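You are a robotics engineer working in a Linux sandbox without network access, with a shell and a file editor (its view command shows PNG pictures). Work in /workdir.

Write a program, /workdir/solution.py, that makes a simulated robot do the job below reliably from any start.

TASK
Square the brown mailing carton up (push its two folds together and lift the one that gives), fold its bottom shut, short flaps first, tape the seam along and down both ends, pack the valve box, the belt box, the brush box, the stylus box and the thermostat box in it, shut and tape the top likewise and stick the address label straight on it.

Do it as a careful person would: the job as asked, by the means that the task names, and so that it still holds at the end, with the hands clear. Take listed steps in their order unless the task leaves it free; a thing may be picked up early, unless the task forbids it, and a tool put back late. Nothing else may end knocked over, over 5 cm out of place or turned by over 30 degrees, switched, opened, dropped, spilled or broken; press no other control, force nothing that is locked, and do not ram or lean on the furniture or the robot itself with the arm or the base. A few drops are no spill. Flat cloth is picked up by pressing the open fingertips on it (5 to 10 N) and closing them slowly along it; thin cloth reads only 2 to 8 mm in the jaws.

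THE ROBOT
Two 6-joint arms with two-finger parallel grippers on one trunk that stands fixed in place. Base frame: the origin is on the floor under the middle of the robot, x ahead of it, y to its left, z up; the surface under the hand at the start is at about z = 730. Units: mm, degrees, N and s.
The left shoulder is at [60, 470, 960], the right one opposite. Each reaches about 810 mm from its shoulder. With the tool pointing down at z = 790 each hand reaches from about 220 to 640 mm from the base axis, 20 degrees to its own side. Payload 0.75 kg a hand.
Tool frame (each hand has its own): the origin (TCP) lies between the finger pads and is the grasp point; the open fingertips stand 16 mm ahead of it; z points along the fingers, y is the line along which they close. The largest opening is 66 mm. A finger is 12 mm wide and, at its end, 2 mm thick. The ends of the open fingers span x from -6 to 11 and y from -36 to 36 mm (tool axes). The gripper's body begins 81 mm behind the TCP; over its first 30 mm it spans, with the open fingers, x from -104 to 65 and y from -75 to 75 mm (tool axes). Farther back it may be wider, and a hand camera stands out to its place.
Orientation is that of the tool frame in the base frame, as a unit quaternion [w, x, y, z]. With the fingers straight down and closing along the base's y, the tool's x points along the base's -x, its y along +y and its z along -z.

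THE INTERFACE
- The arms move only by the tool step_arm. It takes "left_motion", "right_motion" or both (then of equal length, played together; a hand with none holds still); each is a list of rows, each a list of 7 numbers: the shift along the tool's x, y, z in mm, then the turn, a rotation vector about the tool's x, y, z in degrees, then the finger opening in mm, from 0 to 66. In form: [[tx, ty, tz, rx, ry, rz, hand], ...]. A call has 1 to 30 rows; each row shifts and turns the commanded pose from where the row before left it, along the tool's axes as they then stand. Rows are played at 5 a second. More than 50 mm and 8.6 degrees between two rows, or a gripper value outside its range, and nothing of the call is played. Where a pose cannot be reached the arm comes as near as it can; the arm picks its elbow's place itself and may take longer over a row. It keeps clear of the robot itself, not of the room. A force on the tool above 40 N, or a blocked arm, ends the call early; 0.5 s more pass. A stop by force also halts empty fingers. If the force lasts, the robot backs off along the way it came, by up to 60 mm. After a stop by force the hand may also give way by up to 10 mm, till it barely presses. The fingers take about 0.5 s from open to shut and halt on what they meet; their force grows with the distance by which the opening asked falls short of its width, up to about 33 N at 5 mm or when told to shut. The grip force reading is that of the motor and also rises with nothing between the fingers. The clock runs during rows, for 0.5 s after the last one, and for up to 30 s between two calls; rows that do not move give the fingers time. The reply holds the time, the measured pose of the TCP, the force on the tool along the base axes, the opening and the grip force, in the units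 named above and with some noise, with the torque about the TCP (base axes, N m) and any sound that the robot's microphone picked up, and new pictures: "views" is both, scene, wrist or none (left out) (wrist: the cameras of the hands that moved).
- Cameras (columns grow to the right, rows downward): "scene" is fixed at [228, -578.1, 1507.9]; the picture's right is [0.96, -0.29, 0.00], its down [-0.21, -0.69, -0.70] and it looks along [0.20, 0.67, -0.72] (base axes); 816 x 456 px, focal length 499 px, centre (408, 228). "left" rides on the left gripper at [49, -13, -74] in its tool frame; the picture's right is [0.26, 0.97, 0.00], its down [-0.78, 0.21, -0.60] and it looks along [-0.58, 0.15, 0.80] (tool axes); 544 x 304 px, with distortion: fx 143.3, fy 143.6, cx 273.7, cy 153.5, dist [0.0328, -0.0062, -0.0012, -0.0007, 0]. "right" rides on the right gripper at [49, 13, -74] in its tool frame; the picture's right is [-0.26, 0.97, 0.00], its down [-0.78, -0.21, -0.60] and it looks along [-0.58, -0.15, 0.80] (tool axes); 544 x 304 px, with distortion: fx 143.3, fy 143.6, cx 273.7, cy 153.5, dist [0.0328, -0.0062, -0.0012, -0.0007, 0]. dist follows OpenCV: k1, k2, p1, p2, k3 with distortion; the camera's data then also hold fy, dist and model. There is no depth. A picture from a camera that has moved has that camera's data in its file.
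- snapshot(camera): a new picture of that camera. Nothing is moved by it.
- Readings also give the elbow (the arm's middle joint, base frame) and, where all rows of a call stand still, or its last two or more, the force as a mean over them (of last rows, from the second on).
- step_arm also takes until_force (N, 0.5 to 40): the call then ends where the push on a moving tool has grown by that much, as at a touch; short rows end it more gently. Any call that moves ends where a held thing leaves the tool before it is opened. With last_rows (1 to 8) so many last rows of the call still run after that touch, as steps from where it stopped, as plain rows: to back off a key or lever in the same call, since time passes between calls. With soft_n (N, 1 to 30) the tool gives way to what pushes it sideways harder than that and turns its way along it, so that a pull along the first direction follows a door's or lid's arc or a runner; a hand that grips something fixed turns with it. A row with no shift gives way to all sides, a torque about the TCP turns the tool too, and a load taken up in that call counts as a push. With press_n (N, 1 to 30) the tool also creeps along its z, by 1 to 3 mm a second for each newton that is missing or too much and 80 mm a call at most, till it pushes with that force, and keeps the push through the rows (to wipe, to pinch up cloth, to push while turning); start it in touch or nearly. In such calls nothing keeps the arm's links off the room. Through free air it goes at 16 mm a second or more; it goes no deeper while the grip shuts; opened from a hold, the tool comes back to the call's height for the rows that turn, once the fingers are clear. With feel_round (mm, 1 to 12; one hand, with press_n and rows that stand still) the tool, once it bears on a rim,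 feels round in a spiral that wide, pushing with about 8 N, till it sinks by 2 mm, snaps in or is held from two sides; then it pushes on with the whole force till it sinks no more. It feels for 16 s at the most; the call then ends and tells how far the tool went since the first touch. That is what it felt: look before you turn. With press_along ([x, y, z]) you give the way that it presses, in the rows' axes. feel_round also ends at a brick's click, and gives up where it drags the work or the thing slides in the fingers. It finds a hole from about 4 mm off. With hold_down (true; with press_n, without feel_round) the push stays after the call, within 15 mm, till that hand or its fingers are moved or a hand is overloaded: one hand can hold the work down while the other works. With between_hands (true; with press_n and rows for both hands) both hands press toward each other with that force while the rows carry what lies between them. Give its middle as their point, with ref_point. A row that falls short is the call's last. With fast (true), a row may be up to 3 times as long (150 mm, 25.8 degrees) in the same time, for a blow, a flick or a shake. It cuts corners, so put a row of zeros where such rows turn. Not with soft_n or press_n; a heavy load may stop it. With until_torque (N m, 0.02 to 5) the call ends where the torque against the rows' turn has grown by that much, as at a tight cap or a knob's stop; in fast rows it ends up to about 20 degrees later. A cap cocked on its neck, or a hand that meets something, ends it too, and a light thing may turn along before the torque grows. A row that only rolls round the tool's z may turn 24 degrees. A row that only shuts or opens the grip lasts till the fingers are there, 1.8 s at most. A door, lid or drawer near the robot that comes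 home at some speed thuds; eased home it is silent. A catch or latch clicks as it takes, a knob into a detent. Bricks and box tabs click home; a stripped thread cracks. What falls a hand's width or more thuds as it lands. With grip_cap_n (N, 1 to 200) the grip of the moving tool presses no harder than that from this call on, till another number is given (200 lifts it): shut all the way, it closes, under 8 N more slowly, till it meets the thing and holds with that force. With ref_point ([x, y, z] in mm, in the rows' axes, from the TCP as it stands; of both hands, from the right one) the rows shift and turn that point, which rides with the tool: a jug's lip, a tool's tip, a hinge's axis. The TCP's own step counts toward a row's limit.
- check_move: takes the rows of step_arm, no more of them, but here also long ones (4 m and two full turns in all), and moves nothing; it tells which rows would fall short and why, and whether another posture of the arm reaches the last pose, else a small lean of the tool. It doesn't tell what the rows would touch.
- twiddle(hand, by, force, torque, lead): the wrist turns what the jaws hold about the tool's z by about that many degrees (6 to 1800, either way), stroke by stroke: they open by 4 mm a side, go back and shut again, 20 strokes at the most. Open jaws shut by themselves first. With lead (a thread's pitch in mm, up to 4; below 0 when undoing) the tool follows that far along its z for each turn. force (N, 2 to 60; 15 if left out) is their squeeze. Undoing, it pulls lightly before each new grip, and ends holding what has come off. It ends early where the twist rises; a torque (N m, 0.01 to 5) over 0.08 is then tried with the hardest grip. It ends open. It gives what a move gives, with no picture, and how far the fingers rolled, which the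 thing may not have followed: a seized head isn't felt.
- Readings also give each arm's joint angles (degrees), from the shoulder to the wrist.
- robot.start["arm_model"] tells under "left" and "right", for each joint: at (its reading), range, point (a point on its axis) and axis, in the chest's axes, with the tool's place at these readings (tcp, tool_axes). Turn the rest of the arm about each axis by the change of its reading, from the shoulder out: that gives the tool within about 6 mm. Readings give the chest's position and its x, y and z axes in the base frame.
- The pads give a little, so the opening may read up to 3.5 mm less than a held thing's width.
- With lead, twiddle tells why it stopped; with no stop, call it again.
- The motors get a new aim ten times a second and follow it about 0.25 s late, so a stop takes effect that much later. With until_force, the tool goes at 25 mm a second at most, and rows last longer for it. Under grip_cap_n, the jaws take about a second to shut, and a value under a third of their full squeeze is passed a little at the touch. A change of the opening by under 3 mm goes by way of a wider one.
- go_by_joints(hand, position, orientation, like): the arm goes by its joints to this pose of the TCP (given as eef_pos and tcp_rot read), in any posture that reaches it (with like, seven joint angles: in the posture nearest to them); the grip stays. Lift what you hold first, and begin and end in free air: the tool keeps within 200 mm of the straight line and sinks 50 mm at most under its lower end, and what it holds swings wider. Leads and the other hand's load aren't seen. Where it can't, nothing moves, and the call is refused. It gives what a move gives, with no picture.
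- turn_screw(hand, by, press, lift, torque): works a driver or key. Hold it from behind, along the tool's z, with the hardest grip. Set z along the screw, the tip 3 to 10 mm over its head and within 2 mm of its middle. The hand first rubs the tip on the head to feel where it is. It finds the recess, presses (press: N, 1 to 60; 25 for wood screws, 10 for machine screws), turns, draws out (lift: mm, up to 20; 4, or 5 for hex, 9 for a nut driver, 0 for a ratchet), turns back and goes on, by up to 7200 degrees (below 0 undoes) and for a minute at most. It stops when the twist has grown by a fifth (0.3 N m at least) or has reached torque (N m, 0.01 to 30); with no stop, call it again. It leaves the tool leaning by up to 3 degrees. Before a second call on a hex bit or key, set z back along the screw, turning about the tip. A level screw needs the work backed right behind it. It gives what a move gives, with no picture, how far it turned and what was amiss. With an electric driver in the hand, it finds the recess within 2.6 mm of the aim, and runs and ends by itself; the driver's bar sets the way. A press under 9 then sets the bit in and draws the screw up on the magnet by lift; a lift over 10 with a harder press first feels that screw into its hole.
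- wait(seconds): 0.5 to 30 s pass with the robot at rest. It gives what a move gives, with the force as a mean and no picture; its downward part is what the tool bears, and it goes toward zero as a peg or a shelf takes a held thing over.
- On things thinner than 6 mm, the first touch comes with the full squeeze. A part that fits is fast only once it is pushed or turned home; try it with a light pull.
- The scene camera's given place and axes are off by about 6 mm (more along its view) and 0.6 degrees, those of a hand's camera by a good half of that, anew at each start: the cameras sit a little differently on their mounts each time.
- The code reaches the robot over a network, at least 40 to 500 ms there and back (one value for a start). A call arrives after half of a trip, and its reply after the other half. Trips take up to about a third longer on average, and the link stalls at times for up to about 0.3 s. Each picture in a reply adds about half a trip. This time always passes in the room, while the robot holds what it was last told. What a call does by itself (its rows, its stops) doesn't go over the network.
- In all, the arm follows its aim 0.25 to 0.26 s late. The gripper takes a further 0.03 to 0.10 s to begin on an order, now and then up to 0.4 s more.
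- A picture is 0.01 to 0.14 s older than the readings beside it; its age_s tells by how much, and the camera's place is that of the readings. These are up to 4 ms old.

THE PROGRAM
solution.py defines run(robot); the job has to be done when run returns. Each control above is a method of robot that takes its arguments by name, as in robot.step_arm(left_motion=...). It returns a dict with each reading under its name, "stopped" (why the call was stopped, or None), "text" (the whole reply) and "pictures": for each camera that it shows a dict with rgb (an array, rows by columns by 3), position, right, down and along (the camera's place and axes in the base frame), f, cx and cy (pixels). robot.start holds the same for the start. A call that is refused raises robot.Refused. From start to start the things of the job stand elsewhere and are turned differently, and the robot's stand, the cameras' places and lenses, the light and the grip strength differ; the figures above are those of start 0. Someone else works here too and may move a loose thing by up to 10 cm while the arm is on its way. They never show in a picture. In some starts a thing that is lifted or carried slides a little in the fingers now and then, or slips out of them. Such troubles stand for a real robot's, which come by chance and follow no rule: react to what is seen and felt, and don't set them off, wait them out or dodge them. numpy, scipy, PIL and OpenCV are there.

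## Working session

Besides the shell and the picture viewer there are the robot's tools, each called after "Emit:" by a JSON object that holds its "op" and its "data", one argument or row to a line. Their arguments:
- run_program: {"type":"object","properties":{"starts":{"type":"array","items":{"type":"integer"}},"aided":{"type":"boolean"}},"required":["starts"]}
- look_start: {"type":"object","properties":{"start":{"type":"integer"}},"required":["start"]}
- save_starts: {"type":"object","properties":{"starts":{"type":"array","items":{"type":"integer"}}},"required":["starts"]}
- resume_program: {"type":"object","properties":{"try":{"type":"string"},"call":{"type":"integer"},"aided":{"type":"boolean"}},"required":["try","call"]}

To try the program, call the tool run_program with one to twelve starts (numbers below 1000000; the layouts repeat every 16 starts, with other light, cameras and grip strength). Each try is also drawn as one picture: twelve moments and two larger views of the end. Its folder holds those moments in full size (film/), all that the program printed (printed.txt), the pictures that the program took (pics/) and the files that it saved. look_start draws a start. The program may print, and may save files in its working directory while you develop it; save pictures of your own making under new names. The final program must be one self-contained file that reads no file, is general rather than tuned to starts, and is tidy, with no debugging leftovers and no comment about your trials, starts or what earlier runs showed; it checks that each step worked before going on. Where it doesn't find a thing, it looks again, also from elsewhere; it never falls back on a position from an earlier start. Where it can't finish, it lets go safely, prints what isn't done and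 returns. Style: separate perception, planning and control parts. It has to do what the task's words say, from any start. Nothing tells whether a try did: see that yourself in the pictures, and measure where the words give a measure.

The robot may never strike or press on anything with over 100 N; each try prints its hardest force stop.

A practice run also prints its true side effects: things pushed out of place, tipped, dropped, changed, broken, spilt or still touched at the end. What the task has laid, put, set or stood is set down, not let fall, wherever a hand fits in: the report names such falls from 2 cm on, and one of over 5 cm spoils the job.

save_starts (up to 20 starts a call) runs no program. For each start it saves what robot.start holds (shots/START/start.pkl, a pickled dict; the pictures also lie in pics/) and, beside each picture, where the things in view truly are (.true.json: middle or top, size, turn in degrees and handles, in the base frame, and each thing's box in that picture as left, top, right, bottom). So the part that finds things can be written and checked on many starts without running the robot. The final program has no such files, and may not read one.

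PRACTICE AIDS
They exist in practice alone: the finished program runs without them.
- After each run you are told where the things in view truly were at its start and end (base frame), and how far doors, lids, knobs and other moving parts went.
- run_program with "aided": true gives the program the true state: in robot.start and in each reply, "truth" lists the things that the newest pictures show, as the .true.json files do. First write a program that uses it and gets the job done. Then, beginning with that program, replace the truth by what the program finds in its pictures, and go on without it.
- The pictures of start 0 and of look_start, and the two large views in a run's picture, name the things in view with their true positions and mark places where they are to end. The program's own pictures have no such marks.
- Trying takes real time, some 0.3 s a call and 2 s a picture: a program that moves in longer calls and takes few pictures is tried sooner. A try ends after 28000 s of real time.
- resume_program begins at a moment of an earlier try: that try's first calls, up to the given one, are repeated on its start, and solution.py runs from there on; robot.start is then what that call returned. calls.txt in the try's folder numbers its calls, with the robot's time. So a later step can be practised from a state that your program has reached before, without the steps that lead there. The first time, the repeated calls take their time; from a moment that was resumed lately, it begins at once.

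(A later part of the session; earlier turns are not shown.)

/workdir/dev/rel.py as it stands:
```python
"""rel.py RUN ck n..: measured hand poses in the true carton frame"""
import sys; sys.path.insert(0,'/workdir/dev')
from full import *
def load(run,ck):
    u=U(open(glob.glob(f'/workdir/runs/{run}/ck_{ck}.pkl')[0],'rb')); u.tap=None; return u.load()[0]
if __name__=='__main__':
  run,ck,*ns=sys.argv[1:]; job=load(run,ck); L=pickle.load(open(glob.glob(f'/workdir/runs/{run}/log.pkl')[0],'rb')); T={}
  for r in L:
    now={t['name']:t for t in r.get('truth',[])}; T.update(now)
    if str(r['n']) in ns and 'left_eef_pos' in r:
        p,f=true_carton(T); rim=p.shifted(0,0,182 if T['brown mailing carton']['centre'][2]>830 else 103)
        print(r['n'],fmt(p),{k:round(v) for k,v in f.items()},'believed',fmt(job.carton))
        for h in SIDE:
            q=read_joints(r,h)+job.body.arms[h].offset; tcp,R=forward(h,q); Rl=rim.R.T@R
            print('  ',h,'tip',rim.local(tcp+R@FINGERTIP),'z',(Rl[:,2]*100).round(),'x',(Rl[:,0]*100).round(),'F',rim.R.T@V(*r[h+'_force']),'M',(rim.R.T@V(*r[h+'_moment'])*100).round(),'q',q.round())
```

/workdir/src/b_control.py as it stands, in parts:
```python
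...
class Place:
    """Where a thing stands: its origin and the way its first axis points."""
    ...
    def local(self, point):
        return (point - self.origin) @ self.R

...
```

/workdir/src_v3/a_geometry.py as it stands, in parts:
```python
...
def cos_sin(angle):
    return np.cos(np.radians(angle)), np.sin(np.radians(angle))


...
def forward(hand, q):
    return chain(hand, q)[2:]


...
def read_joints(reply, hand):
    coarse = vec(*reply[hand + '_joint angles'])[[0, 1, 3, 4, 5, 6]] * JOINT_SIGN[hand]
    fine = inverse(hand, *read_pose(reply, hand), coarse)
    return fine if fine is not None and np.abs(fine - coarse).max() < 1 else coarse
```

View /workdir/viz/m.png

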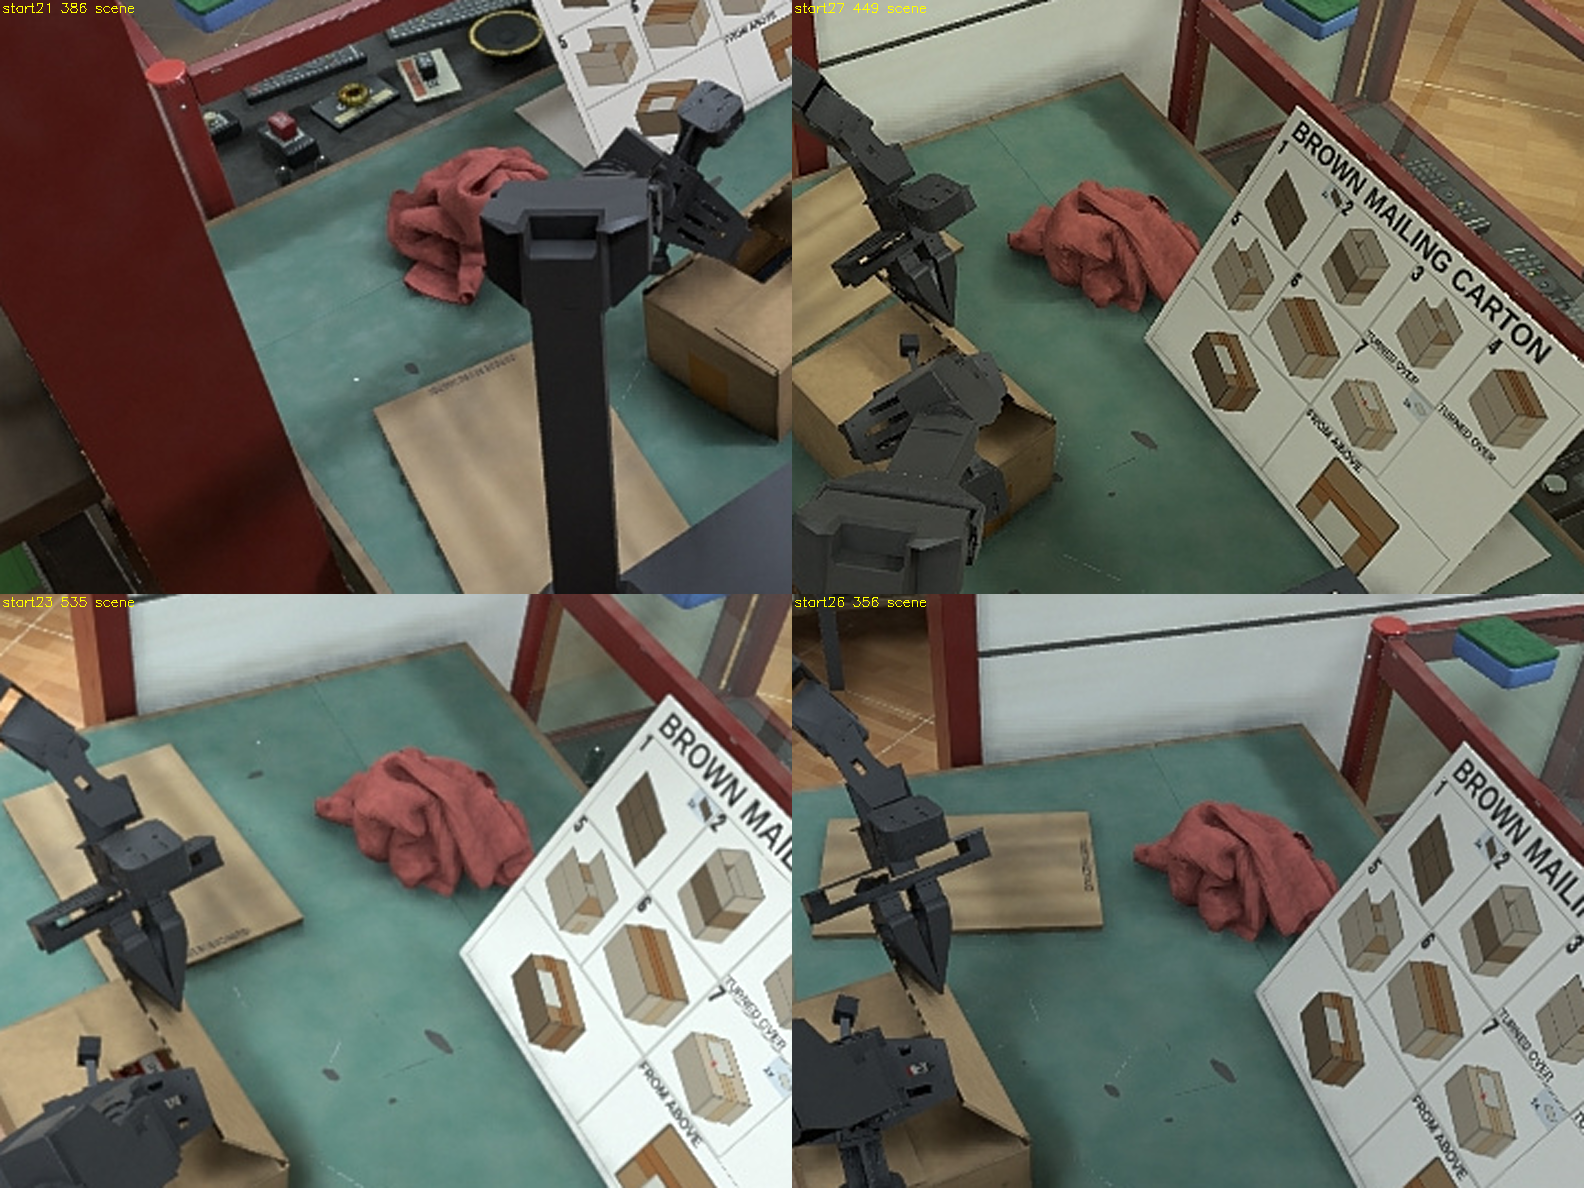

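```bash
cd /workdir/dev; cat > ob.py <<'E'
"""ob.py RUN..: the over-bend: fingertip against the carton's upper right corner"""
from rel import *
import re
for d in sorted(sum((glob.glob(f'/workdir/runs/{a}*') for a in sys.argv[1:]),[])):
    run=d.split('/')[-1]; job=load(run,1); T={}; ups=[int(m) for m in re.findall(r'(\d+) -- up',open(d+'/dev.txt').read())][:1]; print(run)
    for r in pickle.load(open(d+'/log.pkl','rb')):
        T.update({t['name']:t for t in r.get('truth',[])})
        if ups and ups[0]-1<=r['n']<=ups[0]+2 and 'left_eef_pos' in r:
            t=T['brown mailing carton']; P0=Place(V(*t['centre'][:2],730),t['yaw']); lw=T['brown mailing carton left wall']['now']; c,s=cos_sin(lw); corner=V(113.5+163*c,0,163*s+3); o=[]
            for h in SIDE:
                tcp,R=forward(h,read_joints(r,h)+job.body.arms[h].offset); o+=[h[0],(P0.local(tcp+R@TIP_EDGE)-(corner if h=='right' else -113.5*X)).round(),'p%.0f'%np.degrees(np.arcsin(-R[2,2])),(V(*r[h+'_force'])@P0.R).round()]
            print('  ',r['n'],'y',t['centre'][1],'wall %.0f'%lw,*o)
E
python3 ob.py 070 069
```

```text
069_start18
   50 y -6.0 wall 93 l [ 5. -4. 12.] p45 [-7.  1. 16.] r [-2. -9.  2.] p55 [ 7. -4.  1.]
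   51 y -6.0 wall 94 l [ 5. -5. 11.] p44 [-9. -1. 10.] r [-3. -8.  2.] p56 [21. -9. 15.]
   52 y -6.0 wall 96 l [-84. -12. 230.] p50 [-0. -1. -4.] r [-7. -8.  2.] p55 [ 5. -2.  5.]
   53 y 7.0 wall 135 l [-71. -14. 232.] p50 [-0.  0. -3.] r [ 1. -7. -3.] p68 [10. -4.  9.]
070_start18
   51 y -4.0 wall 93 l [ 5. -5. 12.] p45 [-11.  -2.  20.] r [-2. -9.  1.] p54 [ 6. -4.  3.]
   52 y -4.0 wall 94 l [ 4. -5. 11.] p44 [-13.  -3.  14.] r [-3. -8.  1.] p55 [ 21. -10.  18.]
   53 y -4.0 wall 95 l [-84. -13. 229.] p50 [ 1. -0. -5.] r [-7. -9.  2.] p55 [ 4. -0. 10.]
   54 y 134.0 wall 82 l [ 54. -11. 230.] p50 [ 1. -0. -4.] r [ -7. -13. -62.] p69 [ 8. -4.  2.]
070_start20
   89 y -12.0 wall 93 l [ 4. -0. 12.] p45 [-13.  -4.  27.] r [-6. -3.  1.] p54 [ 6. -4.  3.]
   90 y -12.0 wall 94 l [ 4. -1. 12.] p45 [-15.  -5.  23.] r [-7. -3.  2.] p55 [15. -9. 18.]
   91 y -11.0 wall 95 l [-85.  -3. 227.] p50 [ 1.  0. -4.] r [-11.  -4.   2.] p55 [ 2. -1. 10.]
   92 y 6.0 wall 135 l [-68.  -2. 229.] p50 [-0. -1. -4.] r [  5.  -5. -10.] p68 [ 9. -5.  5.]
070_start21
   64 y 2.0 wall 94 l [ 9.  3. 11.] p45 [-16.  -8.  24.] r [ 5. -2.  2.] p54 [ 6. -4.  0.]
   65 y 2.0 wall 95 l [ 9.  3. 11.] p45 [-17.  -7.  20.] r [ 5. -0.  1.] p55 [ 16. -10.  14.]
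   66 y 2.0 wall 96 l [-77.   1. 229.] p50 [ 1.  0. -3.] r [-0. -2.  2.] p55 [ 3. -3.  9.]
   67 y 19.0 wall 96 l [-61.  -1. 231.] p50 [ 1.  1. -3.] r [-87.  -3. -53.] p68 [10. -6.  8.]
070_start23
   66 y 11.0 wall 92 l [ 8.  7. 11.] p45 [-11.  -3.  23.] r [ 1. -2.  2.] p55 [ 6. -6.  0.]
   67 y 11.0 wall 94 l [ 8.  7. 11.] p45 [-11.  -3.  20.] r [ 1. -1.  2.] p55 [ 12. -10.  13.]
   68 y 12.0 wall 94 l [-79.   2. 229.] p50 [ 0. -0. -4.] r [-2. -1.  2.] p55 [ 4. -3.  9.]
   69 y 28.0 wall 94 l [-64.   1. 230.] p50 [ 0.  1. -3.] r [-89.  -1. -58.] p68 [ 8. -7.  2.]
070_start24
   63 y 15.0 wall 94 l [ 8. -2. 12.] p45 [-14.  -6.  21.] r [ 6. -4.  2.] p55 [ 9. -5.  4.]
   64 y 15.0 wall 95 l [ 8. -2. 12.] p45 [-12.  -4.  16.] r [ 5. -3.  1.] p55 [ 19. -11.  17.]
   65 y 15.0 wall 97 l [-79.  -7. 230.] p50 [-0. -0. -4.] r [ 1. -3.  1.] p55 [ 3. -1.  9.]
   66 y 136.0 wall 88 l [ 41.  -3. 232.] p50 [ 2.  1. -4.] r [ -4. -13. -66.] p69 [ 9. -7. -0.]
070_start25
   65 y 6.0 wall 93 l [ 9.  6. 11.] p45 [-10.  -2.  20.] r [ 4. -3.  2.] p55 [ 6. -3.  2.]
   66 y 6.0 wall 94 l [ 8.  7. 11.] p45 [-11.  -2.  16.] r [ 4. -2.  2.] p55 [20. -8. 18.]
   67 y 6.0 wall 96 l [-81.   3. 229.] p50 [ 0. -0. -4.] r [-1. -2.  2.] p55 [ 5. -3.  8.]
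   68 y 123.0 wall 91 l [ 36.   2. 231.] p50 [-0.  0. -4.] r [  2.  -4. -62.] p69 [ 9. -5.  1.]
070_start26
   65 y 20.0 wall 92 l [ 7. 12. 12.] p45 [-9. -5. 18.] r [0. 0. 2.] p54 [ 6. -6.  2.]
   66 y 20.0 wall 94 l [ 7. 11. 12.] p45 [-9. -4. 13.] r [1. 0. 1.] p55 [ 14. -11.  16.]
   67 y 20.0 wall 95 l [-78.   6. 229.] p51 [ 1.  0. -4.] r [-4.  0.  2.] p55 [ 4. -3. 11.]
   68 y 49.0 wall 95 l [-50.   6. 230.] p50 [ 2.  0. -4.] r [-76.   1. -61.] p68 [10. -7.  1.]
070_start27
   65 y 12.0 wall 93 l [ 3.  5. 11.] p45 [-11.  -2.  19.] r [-0.  3.  2.] p55 [ 8. -5.  2.]
   66 y 12.0 wall 94 l [ 3.  4. 10.] p45 [-11.  -1.  12.] r [-0.  4.  2.] p55 [ 23. -14.  18.]
   67 y 12.0 wall 96 l [-84.   3. 229.] p50 [ 1.  0. -4.] r [-4.  2.  2.] p55 [ 4. -2. 10.]
   68 y 30.0 wall 135 l [-66.  -0. 230.] p50 [ 0. -0. -3.] r [ 8.  2. -7.] p68 [10. -5.  7.]
```

```bash
cd /workdir; ls; wc -l src/*.py; cat src/d2_moves.py
```

```text
crop.py
dev
last.sh
mont.py
ov.py
pics
rep.sh
runs
shots
solution.py
src
src_v1
src_v2
src_v3
start0
viz
  147 src/a_geometry.py
  239 src/b_control.py
  275 src/c1_vision.py
  152 src/c2_eyes.py
  138 src/d1_layout.py
  569 src/d2_moves.py
  278 src/e_job.py
 1798 total
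# ======================================================================================
# Planning, part 2: the steps of the job, as way points in the frames of the things
# ======================================================================================

HANDS = {'left': -1, 'right': 1}        # the end of the carton at which each hand works
PARK = {'left': vec(-20, -25, 95, 0, 80, 0), 'right': vec(-15, -25, 95, 0, 80, 0)}

# Where each box goes in the carton (u, v), how far along it the fingers hold it, and the pitch that fits the hand in.
SLOTS = {'valve': (-50, 36, 20, 96), 'belt': (54, 32, 18, 98), 'brush': (-60, -36, 16, 101),
         'stylus': (64, -36, 12, 105), 'thermostat': (5, -36, 0, 79)}

TIP_EDGE = vec(-6, 0, 16)
GUN_TO_TOOL = pointing(0, 90, 180)
GUN_GRIP, GUN_ROLLER, GUN_RIM, GUN_MASS = vec(-44, -17.5, 22), vec(141, -48, 29), vec(141, -48, 0), vec(25, 0, 29)
GUN_READY = vec(0, -15, 113, 0, -18, 0)
GUN_BULK = np.vstack([drum(38, 11, 52, (4, 54))[::3], block((-157, 153), (-60, -6), (4, 54))])


def on_gun(point):
    """A point of the held tape gun, in the tool's frame."""
    return (point - GUN_GRIP) @ GUN_TO_TOOL


def pinch_height(size):
    return size[2] - min(size[2] - 9, 18)


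def ease(hand, way):
    """How far, in degrees, the arm stays from its stops and from being straight at this way point."""
    return max((min(q[4], q[2] - 35, (JOINT_HIGH - q).min(), (q - JOINT_LOW).min()) for q in postures(hand, way.tcp, way.R)), default=-99)


class Moves:
    """The hands' motions for each step, given where the things are."""

    def __init__(self, body, room):
        self.body, self.room = body, room
        self.gun_path = None        # while the gun is held: the way by which it was lifted
        self.box_from = None        # while a box is held: the grasp in which it was found

    def travel(self, grip=None, **goals):
        for leg in self.room.route({hand: arm.q for hand, arm in self.body.arms.items()}, goals):
            self.body.swing(grip, **leg)

    def carrying(self, hand, mass=0.0, centre=np.zeros(3), points=np.zeros((0, 3))):
        self.body.arms[hand].load, self.room.carried[hand] = (mass, centre), points

    def approach(self, grip=None, wrist_up=(), **ways):
        """Swings to way points in free air; the hands named in `wrist_up` bend their wrists the other way."""
        goals = {}
        for hand, way in ways.items():
            found = [q for q in postures(hand, way.tcp, way.R) if (q[4] < 0) == (hand in wrist_up)]
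            if not found:
                raise Trouble(f'the {hand} hand cannot reach {way.p.round()}')
            goals[hand] = self.body.arms[hand].within_stops(found[0])
        self.travel(grip, **goals)

    def park(self, *hands):
        self.travel(**{hand: PARK[hand] for hand in hands or HANDS})

    def withdraw(self):
        """After a mishap: both hands go back along their fingers and up, and start afresh from there."""
        for hand in HANDS:
            for back, up in (12, 8), (0, 50), (0, 50), (0, 50), (0, 50), (0, 50):
                now = self.body.aim(hand)
                if (now.tcp + np.vstack([FINGERTIP, self.room.carried[hand]]) @ now.R.T)[:, 2].min() < TABLE_Z + 290:
                    try:
                        self.body.move(**{hand: now.moved(up * Z - back * now.R[:, 2])}, speed=20)
                    except Trouble:
                        continue
            self.body.anchor(hand)

    def let_go(self):
        """After a mishap: frees the hands, and puts back what they still hold."""
        body = self.body
        self.withdraw()
        try:
            if self.gun_path and body.width('right') > 15:
                self.park('left')
                self.put_gun_back()
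            if self.box_from and body.width('left') > 15:
                self.approach(left=self.box_from.moved(160 * Z))
                body.move(left=[self.box_from.moved(30 * Z), self.box_from, self.box_from.moved(grip=66)], speed=12, still=2)
                body.move(left=self.box_from.moved(160 * Z))
        except Trouble:
            self.withdraw()
        self.gun_path = self.box_from = None
        self.carrying('left')
        self.carrying('right')

    def both(self, make, *specs, hands=HANDS, **options):
        self.body.move(**{hand: [make(HANDS[hand], *spec) for spec in specs] for hand in hands}, **options)

    def enter(self, make, *spec, hands=HANDS, wrist_up=()):
        self.approach(make(1, *spec).grip, wrist_up, **{hand: make(HANDS[hand], *spec) for hand in hands})

    def gaze(self, aside=0, distance=260, pitch=58, **targets):
        """Points the hand cameras, fingers shut, at these points: from the shoulders' side, or from `aside` of it."""
        ways = {}
        for hand, target in targets.items():
            yaw = bearing(target - shoulder(hand)) - SIDE[hand] * aside
            options = (Way(target - distance * R[:, 2], R) for R in (pointing(yaw, pitch + more) for more in (0, -10, 10, -20, 20, 30)))
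            ways[hand] = max(options, key=lambda way: min(ease(hand, way), 12))
        self.approach(0, **ways)
        self.body.wait(0.5)

    # ---- the flat carton; its frame is in its middle and its folds lie 190 mm to either side ----

    def slide_flat(self, flat, goal, last_look):
        """Presses on the flat carton with both hands and draws it over the table."""
        def finger(end, place, z, push=0.0, drag=NO_FORCE):
            way = place.way((100 * end - 30, 0, z + rise[end]), pointing(90 + 90 * end, 66), 0)
            return way.moved(push=drag - push * Z)

        via, rise = self.room.detour(flat, goal), {-1: 0.0, 1: 0.0}
        self.enter(finger, flat, 150)
        self.both(finger, (flat, 35))
        self.body.settle('left', 'right', within=3)
        last_look()
        self.both(finger, (flat, 14), (flat, 11, 4.5), speed=8)
        self.mark('press')
        rise = {end: np.clip(self.body.lag(hand)[2], -4, 8) - 2 for hand, end in HANDS.items()}
        for start, end in (flat, via), (via, goal):
            drag = 3.5 * (end.origin - start.origin) / max(start.gap(end), 15)
            self.both(finger, (start, 11, 4.5, drag), (end, 11, 4.5, drag), (end, 11, 4.5, drag), speed=10, turn=3)
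        self.mark('slid')
        self.both(finger, (goal, 11, 4.5), (goal, 16), speed=10)
        self.both(finger, (goal, 150))

    def square_up(self, flat, opened, last_look):
        """The left hand backs the left fold, the right one pushes and lifts the right fold, from the angle to which it has `opened`.
        It takes it well past upright, since the creases spring back."""
        def backstop(u, z, pitch, push=NO_FORCE):
            return flat.way((u, 0, z), pointing(0, pitch), 60, push, TIP_EDGE)

        def pusher(u, z, pitch, push=NO_FORCE):
            return flat.way((u, 0, z + rise), pointing(180, pitch), 60, push, TIP_EDGE)

        def backing(angle, force):
            pitch = np.interp(angle, (25, 90), (75, 45))
            return backstop(-194, 12 * cos_sin(pitch)[0], pitch, vec(0.36 * force, 0, -5))

        def raising(angle, push=NO_FORCE):
            c, s = cos_sin(angle)
            return pusher(18 + 162 * c, 4 + 160 * s, np.interp(angle, (20, 70, 100, 140), (65, 55, 55, 68)), push)

        body, rise = self.body, 0.0
        if opened:
            self.approach(60, left=backing(opened, 0).moved(190 * Z), right=raising(opened - 15).moved(110 * Z))
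            body.move(left=backing(opened, 0), right=raising(opened - 15), speed=12)
        else:
            self.approach(60, left=backstop(-200, 170, 75), right=pusher(210, 170, 65))
            body.move(left=backstop(-200, 22, 75), right=pusher(210, 22, 65))
            body.settle('left', 'right')
            last_look()
            body.move(left=backstop(-193, 3, 75, -5 * Z), right=pusher(210, 7, 65, -4 * Z), speed=5)
            rise = np.clip(flat.local(body.where('right', TIP_EDGE).p)[2] - 6, -4, 7)      # the table's height, as felt
            self.mark(f'felt {rise:.1f}')
            body.move(right=[pusher(210, 8.5, 65), pusher(198, 8, 65)], speed=5)
            rise -= body.lag('right')[2]
            body.move(right=pusher(181, 8, 65), speed=5)
            fold = np.clip(flat.local(body.where('right', TIP_EDGE).p)[0], 178, 194) - 2
            self.mark('touch')
            body.move(left=[backing(0, f) for f in (10, 16, 16, 20)], speed=4,
                      right=[pusher(fold, z, 65, vec(-f, 0, -down)) for z, f, down in ((8, 10, 1), (8, 16, 0.5), (16, 16, 0), (22, 20, 0))])
            self.mark('lift')
            if body.lag('right') @ flat.R[:, 0] < -22:
                raise Trouble('the fingers have slipped off the fold')
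        arc = [(angle, f) for angle, f in ((12, 20), (25, 14), (40, 8), (60, 4), (80, 2), (92, 2)) if angle > opened]
        body.move(left=[backing(*step) for step in arc], right=[raising(angle, -f * X) for angle, f in arc], speed=8, turn=4)
        body.move(right=raising(96, vec(-1, 0, -7)))
        self.mark('up')
        body.move(left=[backstop(-225, 40, 50), backstop(-290, 230, 50)])
        body.move(right=[raising(angle, -down * Z) for angle, down in ((110, 7), (125, 5.5), (140, 4))], speed=8)
        body.wait(6)
        self.mark('bent')
        body.move(right=[raising(angle) for angle in (125, 105, 85, 65)], speed=10)
        body.move(right=pusher(160, 260, 58), speed=20)

    # ---- carrying the carton between both hands ----

    @staticmethod
    def clasp(spot, spins):
        """Way points of both hands' open fingertips on a spot of the end walls."""
        def make(end, centre, yaw, roll, tilts, gap, squeeze):
            G, R = rz(yaw) @ rx(roll), pointing(90 + 90 * end, 0, spins[end > 0]) @ ry(tilts[end > 0])
            return Way(centre + G @ (spot + end * (113.5 + gap) * X), G @ R, 60, squeeze * (0.06 * Z - end * G[:, 0]), FINGERTIP)
        return make

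    def stand_on_head(self, tube, goal):
        """Lifts the lying tube by its end walls and stands it on its top flaps."""
        hands = self.clasp(vec(0, -12, 10), (45, -45))
        start, end = tube.origin + 83.5 * Z, goal.origin + 131.5 * Z
        middle = vec(*(start + end)[:2] / 2, 905)
        tilts, squeeze = (25, 25), 8
        self.enter(hands, start + 130 * Z, tube.yaw, 0, tilts, 45, 0, wrist_up=HANDS)
        self.both(hands, (start, tube.yaw, 0, tilts, 25, 0))
        self.body.settle('left', 'right', within=3)
        self.both(hands, (start, tube.yaw, 0, tilts, 0, 0), (start, tube.yaw, 0, tilts, 0, squeeze), speed=6)
        self.mark('clasp')
        self.both(hands, (start + 50 * Z, tube.yaw, 0, tilts, 0, squeeze), (middle, (tube.yaw + goal.yaw) / 2, -45, tilts, 0, squeeze),
                  (end + 30 * Z, goal.yaw, -90, tilts, 0, squeeze), speed=15, turn=5)
        self.mark('rolled')
        self.both(hands, (end - 2 * Z, goal.yaw, -90, tilts, 0, squeeze), speed=5)
        self.both(hands, (end - 2 * Z, goal.yaw, -90, tilts, 0, 0), (end, goal.yaw, -90, tilts, 25, 0), speed=8)
        self.both(hands, (end + 130 * Z, goal.yaw, -90, tilts, 35, 0))

    def turn_over(self, carton, goal):
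        """Lifts the carton off its top flaps and sets it down on its taped bottom."""
        hands = self.clasp(vec(0, 0, -10), (0, 180))
        start, end = carton.origin + 131.5 * Z, goal.origin + 52.5 * Z
        middle = vec(*(start + end)[:2] / 2, 950)
        low, level, steep, squeeze = (15, -35), (0, 0), (-48, 42), 12
        self.enter(hands, start + 80 * Z, carton.yaw, 0, (5, -30), 30, 0, wrist_up=['left'])
        self.both(hands, (start, carton.yaw, 0, low, 22, 0))
        self.body.settle('left', 'right', within=3)
        self.both(hands, (start, carton.yaw, 0, low, 0, 0), (start, carton.yaw, 0, low, 0, squeeze), speed=6)
        self.both(hands, (start + 30 * Z, carton.yaw, 0, (10, -30), 0, squeeze),
                  *((middle, goal.yaw, roll, level, 0, squeeze) for roll in (0, 90, 180)),
                  (end + 25 * Z, goal.yaw, 180, steep, 0, squeeze), speed=15, turn=5)
        self.both(hands, (end - 2 * Z, goal.yaw, 180, steep, 0, squeeze), speed=5)
        self.both(hands, (end - 2 * Z, goal.yaw, 180, steep, 0, 0), (end, goal.yaw, 180, steep, 30, 0), speed=8)
        self.both(hands, (end + 150 * Z, goal.yaw, 180, steep, 45, 0))

    def carry(self, carton, goal, loaded):
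        """Moves the standing carton by its end walls: the empty one just clear of the table, the loaded one sliding."""
        hands = self.clasp(np.zeros(3), (0, 0))
        height, lift, pitches, squeeze = (66, 0, (32, 54), 10) if loaded else (140, 12, (22, 48), 11)
        start, end = carton.origin + height * Z, goal.origin + height * Z
        self.enter(hands, start + 110 * Z, carton.yaw, 0, (10, 45), 35, 0, wrist_up=['left'])
        self.both(hands, (start, carton.yaw, 0, pitches, 22, 0))
        self.body.settle('left', 'right', within=3)
        self.both(hands, (start, carton.yaw, 0, pitches, 0, 0), (start, carton.yaw, 0, pitches, 0, squeeze), speed=6)
        self.both(hands, (start + lift * Z, carton.yaw, 0, pitches, 0, squeeze), (end + lift * Z, goal.yaw, 0, pitches, 0, squeeze),
                  speed=10, turn=3)
        self.both(hands, (end - 2 * Z, goal.yaw, 0, pitches, 0, squeeze), (end - 2 * Z, goal.yaw, 0, pitches, 0, 0), speed=5)
        self.both(hands, (end, goal.yaw, 0, pitches, 15, 0), speed=8)
        self.both(hands, (end + 90 * Z, goal.yaw, 0, (10, 45), 25, 0))

    # ---- flaps; `rim` has its origin in the middle of the opening, level with the long flaps' hinges ----

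    def flare_long_flaps(self, rim, angle, folded):
        """Bends both long flaps outward, which makes room for the hands between them."""
        def finger(end, v, z, push=NO_FORCE):
            u = np.interp(v, (20, 55), (22 * end, -12 - 20 * end))
            return rim.way((u, -end * v, z), pointing(90 + 90 * end, 56, 90 + 90 * end), 0, push)

        def on_flap(end, angle, push):
            c, s = cos_sin(angle)
            return finger(end, 81.5 + 60 * s - 4 * c, 60 * c + 4 * s, push * vec(0, -end * c, -s))

        if folded:
            self.enter(finger, 0, 110)
            self.body.settle('left', 'right')
            self.both(finger, (0, 25), (25, 28), (55, 48), speed=8)
        else:
            self.enter(finger, 60, 105)
            self.both(finger, (60, 60), speed=20)
        self.both(on_flap, (0, 0), (25, 2), (50, 2.5), ((50 + angle) / 2, 2.7), (angle, 2.7), speed=10)
        self.body.wait(3)
        self.mark('flared')
        self.both(on_flap, (0.7 * angle, 0), (0.4 * angle, 0), speed=15)
        self.both(finger, (100, 110))

    def fold_short_flaps(self, rim, loaded):
        """Folds both short flaps far beyond level and holds them there, so that they spring back to about level.
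        In the loaded carton the tall boxes stop the left one early."""
        def finger(end, u, z, pitch, push=NO_FORCE):
            return rim.way((end * u, 0, z), rx(12 * (end > 0)) @ pointing(90 + 90 * end, pitch, 90 + 90 * end), 8, push)

        def on_flap(end, angle, push):
            angle = min(angle, {-1: 130 if loaded else 145, 1: 154 if loaded else 158}[end])
            c, s = cos_sin(angle)
            return finger(end, 111.5 - 50 * s + 5 * c, -3.5 + 50 * c + 5 * s, np.interp(angle, (0, 90, 150), (60, 68, 86 if end > 0 else 78)),
                          -push * vec(end * c, 0, s))

        self.enter(finger, 145, 110, 60)
        self.both(finger, (135, 50, 60), speed=20)
        self.body.settle('left', 'right', within=3)
        self.both(on_flap, (0, 0), (30, 2.5), (60, 4), (90, 4.5), (115, 5), (140, 6), (160, 6.5), speed=9)
        self.body.wait(9)
        self.mark('short')
        self.both(on_flap, (90, 0), (55, 0), speed=15)
        self.both(finger, (110, 115, 60))

    def fold_long_flaps(self, rim, loaded):
        """Lifts the flared long flaps and creases them shut; they spring about half way back.
        The hands take turns, and the one that waits holds the carton and the short flaps down."""
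        def finger(end, v, z, push=NO_FORCE):
            R = pointing(max(170, 95 - rim.yaw), 50, 180) if end > 0 else pointing(0, 55)
            return rim.way((-10 + 20 * loaded if end > 0 else -28, -end * v, z), R, 0, push)

        def on_flap(end, angle, push):
            c, s = cos_sin(angle)
            v, z = (87 - 81 * s, 81 * c - 27) if angle < 0 else (81.5 - 52 * s + 5 * c, 52 * c + 5 * s)
            return finger(end, v, z, push * vec(0, end * c, -s))

        def across(z, push=0.0):
            return rim.way((-72, 28, z), pointing(0, 25), 0, -push * Z)

        def fold(hand):
            self.enter(finger, 175, 90, hands=[hand])
            self.both(finger, (175, 13), hands=[hand], speed=20)
            self.both(on_flap, (-65, 0), (-45, 0), (-20, 1.5), (0, 2.5), (30, 3), (60, 3.5), (90, 4), (97, 10), hands=[hand], speed=11)
            self.mark('long')
            if np.linalg.norm(self.body.lag(hand)) > 27:
                raise Trouble('a long flap does not go down')

        self.approach(0, left=across(115))
        self.body.move(left=[across(35), across(-6, 4), across(-8, 15)], speed=10)
        self.mark('across')
        fold('right')
        self.body.move(left=[across(30), across(115)])
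        fold('left')
        self.body.wait(8)
        self.both(on_flap, (70, 0), (30, 0), speed=15)
        self.both(finger, (90, 100))

    def hold_shut(self, rim):
        """The left hand presses both long flaps down, a finger on either side of the seam."""
        def astride(z, push=0.0):
            return rim.way((-50, 0, z), pointing(-15, 60), 66, -push * Z)

        self.approach(66, left=astride(100))
        self.body.settle('left')
        self.body.move(left=[astride(60), astride(8, 5), astride(6, 12)], speed=10)

    # ---- the boxes ----

    def check_grip(self, hand, width):
        if not -4.5 < self.body.width(hand) - width < 2.5:
            raise Trouble('it does not lie right in the fingers')

    def pick(self, name, box, size, last_look):
        """Takes a box across its width. `size` is the box's as it lies."""
        body, (along, pitch) = self.body, SLOTS[name][2:]

        def grasp(place, height=None):
            return place.way((along, 0, height or pinch_height(size)), pointing(0, pitch))

        def merit(place):
            above = grasp(place, 180)
            return min(ease('left', grasp(place)), ease('left', above), self.room.gap(above.tcp + GRIPPER @ above.R.T))

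        box = max((box.shifted(0, 0, 0, turn=turn) for turn in range(0, 360, 90 if size[0] == size[1] else 180)), key=merit)
        self.approach(min(size[1] + 24, 66), left=grasp(box, 180))
        body.move(left=grasp(box, 62))
        body.settle('left')
        box = last_look(box)
        body.move(left=[grasp(box, size[2] + 8), grasp(box)], speed=12)
        body.move(left=grasp(box).moved(grip=0), still=2)
        self.box_from = grasp(box)
        self.carrying('left', 0.1, points=block((-75, 75), (-30, 30), [45]))
        self.check_grip('left', size[1])
        body.move(left=grasp(box, 180))

    def stow(self, name, size, carton):
        """Sets the held box down in its slot."""
        body, (u, v, along, pitch) = self.body, SLOTS[name]
        slot, turn = carton.shifted(u, v, 11), rx(8 * np.sign(v)) @ rz(180 * (u > 20))

        def over(height):
            return slot.way(turn @ vec(along, 0, pinch_height(size)) + height * Z, turn @ pointing(0, pitch))

        self.approach(left=over(195))
        body.move(left=over(150))
        body.settle('left')
        body.move(left=over(30), speed=20)
        self.mark(name)
        self.check_grip('left', size[1])
        body.move(left=over(0), speed=8)
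        self.box_from = None
        self.carrying('left')
        body.move(left=over(0).moved(grip=min(size[1] + 10, 66)), still=2)
        body.move(left=over(190), speed=25)

    # ---- the tape gun ----

    @staticmethod
    def tipping(gun, q):
        """Steps that raise the gun's handle while its roller rests on the table, which spares the grip its weight,
        and steps that then lift the gun."""
        steps, start = [], q
        for share, lift in [(k / 18, 0) for k in range(1, 19)] + [(1, z) for z in (4, 9, 16, 25, 45, 70, 100, 135)]:
            q = vec(*q[:3], start[3] + (84 - start[3]) * share, start[4] + (88 - start[4]) * share, start[5])
            for _ in range(8):
                points, axes, tcp, R = chain('right', q)
                rim = tcp + R @ on_gun(GUN_RIM)
                miss = gun.point(*GUN_RIM) - 25 * share * X + (lift + 12 * np.hypot(*R[2, :2])) * Z - rim
                q[:3] += np.degrees(np.linalg.solve(np.cross(axes[:3], rim - points[:3]).T, miss))
            steps.append((q, Way(*forward('right', q))))
        return steps[:18], steps[17:]

    @staticmethod
    def gun_swing(aloft):
        """The postures by way of which the lifted gun goes to work. They keep the hand level, so the gun does not pivot in the jaws."""
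        return [aloft, vec(aloft[0], -15, 108, 90, 70, aloft[5]), vec(0, -15, 108, 90, -18, aloft[5]), GUN_READY]

    def gun_grasp(self, gun):
        """The grasp on the handle, and the gun's place once held: turned a little where the wrist's roll would run out."""
        for twist in sorted(range(-12, 13), key=abs):
            held = gun.shifted(*GUN_GRIP, turn=twist).shifted(*-GUN_GRIP)
            grasp = held.way(GUN_GRIP, GUN_TO_TOOL, at=np.zeros(3))
            q = inverse('right', grasp.tcp, grasp.R)
            if q is not None and q[4] > 0 and abs(q[5] - self.body.arms['right'].offset[5]) < 172:
                return grasp, held
        raise Trouble('the tape gun is out of reach')

    def take_gun(self, gun, last_look):
        body, arm = self.body, self.body.arms['right']
        grasp, _ = self.gun_grasp(gun)
        self.approach(45, right=grasp.moved(130 * Z))
        body.move(right=grasp.moved(60 * Z))
        body.settle('right')
        grasp, held = self.gun_grasp(last_look())
        body.move(right=[grasp.moved(38 * Z), grasp], speed=12)
        body.move(right=grasp.moved(grip=0), still=2)
        if not 19 < body.width('right') < 24:
            body.move(right=grasp.moved(grip=45), still=2)
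            raise Trouble('the handle does not lie right in the fingers')
        tip, lift = self.tipping(held, arm.q)
        self.gun_path = tip, lift = [(arm.q, grasp)] + tip, lift
        self.carrying('right', 0.3)
        body.play({'right': tip[1:]})
        self.carrying('right', 0.45, on_gun(GUN_MASS), on_gun(GUN_BULK))
        body.play({'right': lift})
        for q in self.gun_swing(arm.q)[1:]:
            body.swing(right=q)
            self.mark('gun')

    def put_gun_back(self):
        body, (tip, lift) = self.body, self.gun_path
        for q in self.gun_swing(lift[-1][0])[::-1]:
            body.swing(right=q)
            self.mark('gun')
        body.play({'right': lift[::-1]})
        self.carrying('right', 0.3)
        body.play({'right': tip[::-1]})
        self.gun_path = None
        self.carrying('right')
        body.move(right=body.aim('right').moved(grip=45), still=2)
        body.move(right=body.aim('right').moved(110 * Z), speed=20)

    def tape(self, rim):
        """One strip up the right wall, along the seam and down the left wall, while the left hand holds the carton."""
        body, trim, nose = self.body, np.zeros(3), on_gun(GUN_ROLLER)

        def roller(u, z, lean, along=0.0, down=0.0):
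            c, s = cos_sin(lean)
            R = np.array([[s, c, 0], [0, 0, -1], [-c, s, 0]])
            return rim.way(trim + (u, 0, z + 1.5), R @ GUN_TO_TOOL, push=vec(along, 0, -down), at=nose)

        def roll(*specs, speed=5, until=lambda u, z: True, nudge=(0, 0), tries=6):
            for _ in range(tries):
                body.move(right=[roller(*spec) for spec in specs], speed=speed, turn=4)
                u, v, z = rim.local(body.where('right', nose).p)
                self.mark(f'{specs[-1]} {u:.0f} {v:.0f} {z - 1.5:.0f} {trim} {body.width("right")} {body.reply.get("heard")} {body.force("right")} {body.twist("right"):.2f} {body.reply["right_gripper_force"]}')
                trim[1] = np.clip(trim[1] - 0.6 * v, -25, 25)
                if body.width('right') > 28.5:
                    raise Trouble('the tape gun is caught')
                if until(u, z - 1.5):
                    return z - 1.5
                trim[[0, 2]] += nudge
                specs = specs[-1:]
            raise Trouble('the tape gun does not get round the corner')

        def unloaded():
            """A load on the roller twists the handle, which shows in the jaws' opening."""
            return body.width('right') < free + 0.7

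        def pressing(twist):
            return lambda u, z: body.twist('right') > twist or body.width('right') > free + 4.3

        def aside(z, push=0.0):
            return rim.way((-35, 58, z), pointing(-45, 45), 0, -push * Z)

        ready = roller(180, 50, -8)
        body.swing(right=inverse('right', ready.tcp, ready.R, body.arms['right'].q))
        body.move(right=roller(152, -20, -8))
        body.move(right=roller(148, -50, -8), speed=10)
        body.settle('right', within=3)
        free = body.width('right')
        roll((126, -51, -8, -8), until=pressing(0.9), nudge=(-7, 0))
        roll((126, -26, -8, -8), speed=6)
        roll((126, -7, -8, -8), until=lambda u, z: z > -14, nudge=(0, 6))
        trim[0] = 0
        roll((126, -2, -8, -1.5), (126, 22, -8, -1.5), until=lambda u, z: z > 14, nudge=(0, 6), speed=7)
        roll((100, 20, -8, -1.5), until=lambda u, z: u < 104 and unloaded(), nudge=(-5, 3))
        trim[[0, 2]] = 0
        roll((94, 12, -8, -1.5, 10), (56, 12, -6, -1.5, 10), speed=7, until=lambda u, z: z > 0, tries=1)
        roll((15, 12, -5, -1.5, 10), speed=8)
        body.move(left=[body.aim('left').moved(25 * Z), aside(30)], speed=15)
        body.move(left=aside(2, 14), speed=8)
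        roll((-35, 12, 0, -1, 10), speed=8)
        height = roll((-64, 12, 14, 0, 10), speed=6)
        nose = on_gun(GUN_ROLLER + np.clip(height - 16, -8, 10) * X)      # how far the gun stands out of the hand, as felt
        roll((-94, 12, 35, 0, 8), speed=6)
        roll((-110, 12, 44, 0, 5), (-124, 5, 51, 0, 3), (-129, -10, 53, 0, 3), speed=4,
             until=lambda u, z: u < -118 and z < 0 and unloaded(), nudge=(-8, -2))
        trim[0] = 0
        roll((-128, -14, 53, 8, 4), speed=4, until=pressing(0.55), nudge=(7, 0))
        roll((-129, -34, 53, 8.5, 5), speed=6)
        roll((-129, -53, 53, 8.5, 5), speed=6, until=lambda u, z: z < -42, nudge=(0, -7))
        trim[:] = 0
        body.move(right=roller(-127, -56, 32, 6.4, 4.8), speed=3, turn=4)
        body.move(right=[roller(-150, -52, 25), roller(-160, 30, 20), roller(-100, 70, 0)], speed=15)
        body.move(left=[aside(30), aside(110)])

    # ---- the label ----

    def take_label(self, label, last_look):
        """Pinches the end that overhangs the feeder and peels the label off. Its first axis points away from that end."""
        def tab(x, z, grip=None):
            return label.way((x - 57, 0, z), pointing(0, 20, 90), grip)

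        self.approach(30, right=tab(-30, 90))
        self.body.move(right=tab(-15, 2), speed=20)
        self.body.settle('right')
        last_look()
        self.body.move(right=[tab(14, 2), tab(14, 2, 0)], speed=8, still=2)
        self.body.move(right=[tab(19, 25), tab(29, 55)], speed=4)
        self.body.move(right=tab(20, 130), speed=12)
        self.carrying('right', points=block((-40, 40), (-100, 100), (20, 110)))

    def lay_label(self, spot, last_look):
        """Lands the label's free end and rolls it down, so that its middle comes to `spot`."""
        body = self.body

        def pinch(u, z, grip=None):
            return spot.way((u, 0, z), pointing(180, 28, 90), grip)

        def finger(z, push=0.0):
            return spot.way((-20, 0, z), pointing(0, 50), 0, -push * Z)

        self.approach(right=pinch(19, 130))
        spot = last_look()
        body.move(right=pinch(19, 78), speed=12)
        body.settle('right')
        self.mark('a')
        body.move(right=pinch(19, 60), speed=3)
        self.mark('b')
        body.move(right=[pinch(-57 + np.sqrt(98 ** 2 - z ** 2), z) for z in (50, 40, 30, 20, 10, 6)], speed=4)
        self.mark('c')
        self.approach(0, left=finger(60))
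        body.move(left=[finger(15), finger(4, 8)], speed=8)
        self.mark('d')
        body.move(right=[pinch(41, 7, 6), pinch(41, 7, 6)], still=2)
        body.move(right=[pinch(72, 10), pinch(95, 40)], speed=4)
        self.carrying('right')
        self.mark('e')
        body.move(left=finger(50), right=pinch(110, 80))

    def rub_label(self, label):
        """Both hands stroke the label from its middle outward, lane by lane; their pulls on the carton cancel."""
        def finger(end, u, v, z, push=0.0):
            return label.way((end * u, v, z), pointing(90 + 90 * end, 47), 0, -push * Z)

        self.enter(finger, 60, 0, 70)
        self.both(finger, (26, 0, 20))
        self.body.settle('left', 'right')
        for v in 0, -26, 26:
            self.both(finger, (26, v, 12), (26, v, 2, 5.5), (50, v, 2, 5.5), (50, v, 12), speed=8)
        self.both(finger, (70, 0, 80))

    def mark(self, name):
        pass

    def begin(self, at, name):
        pass
```

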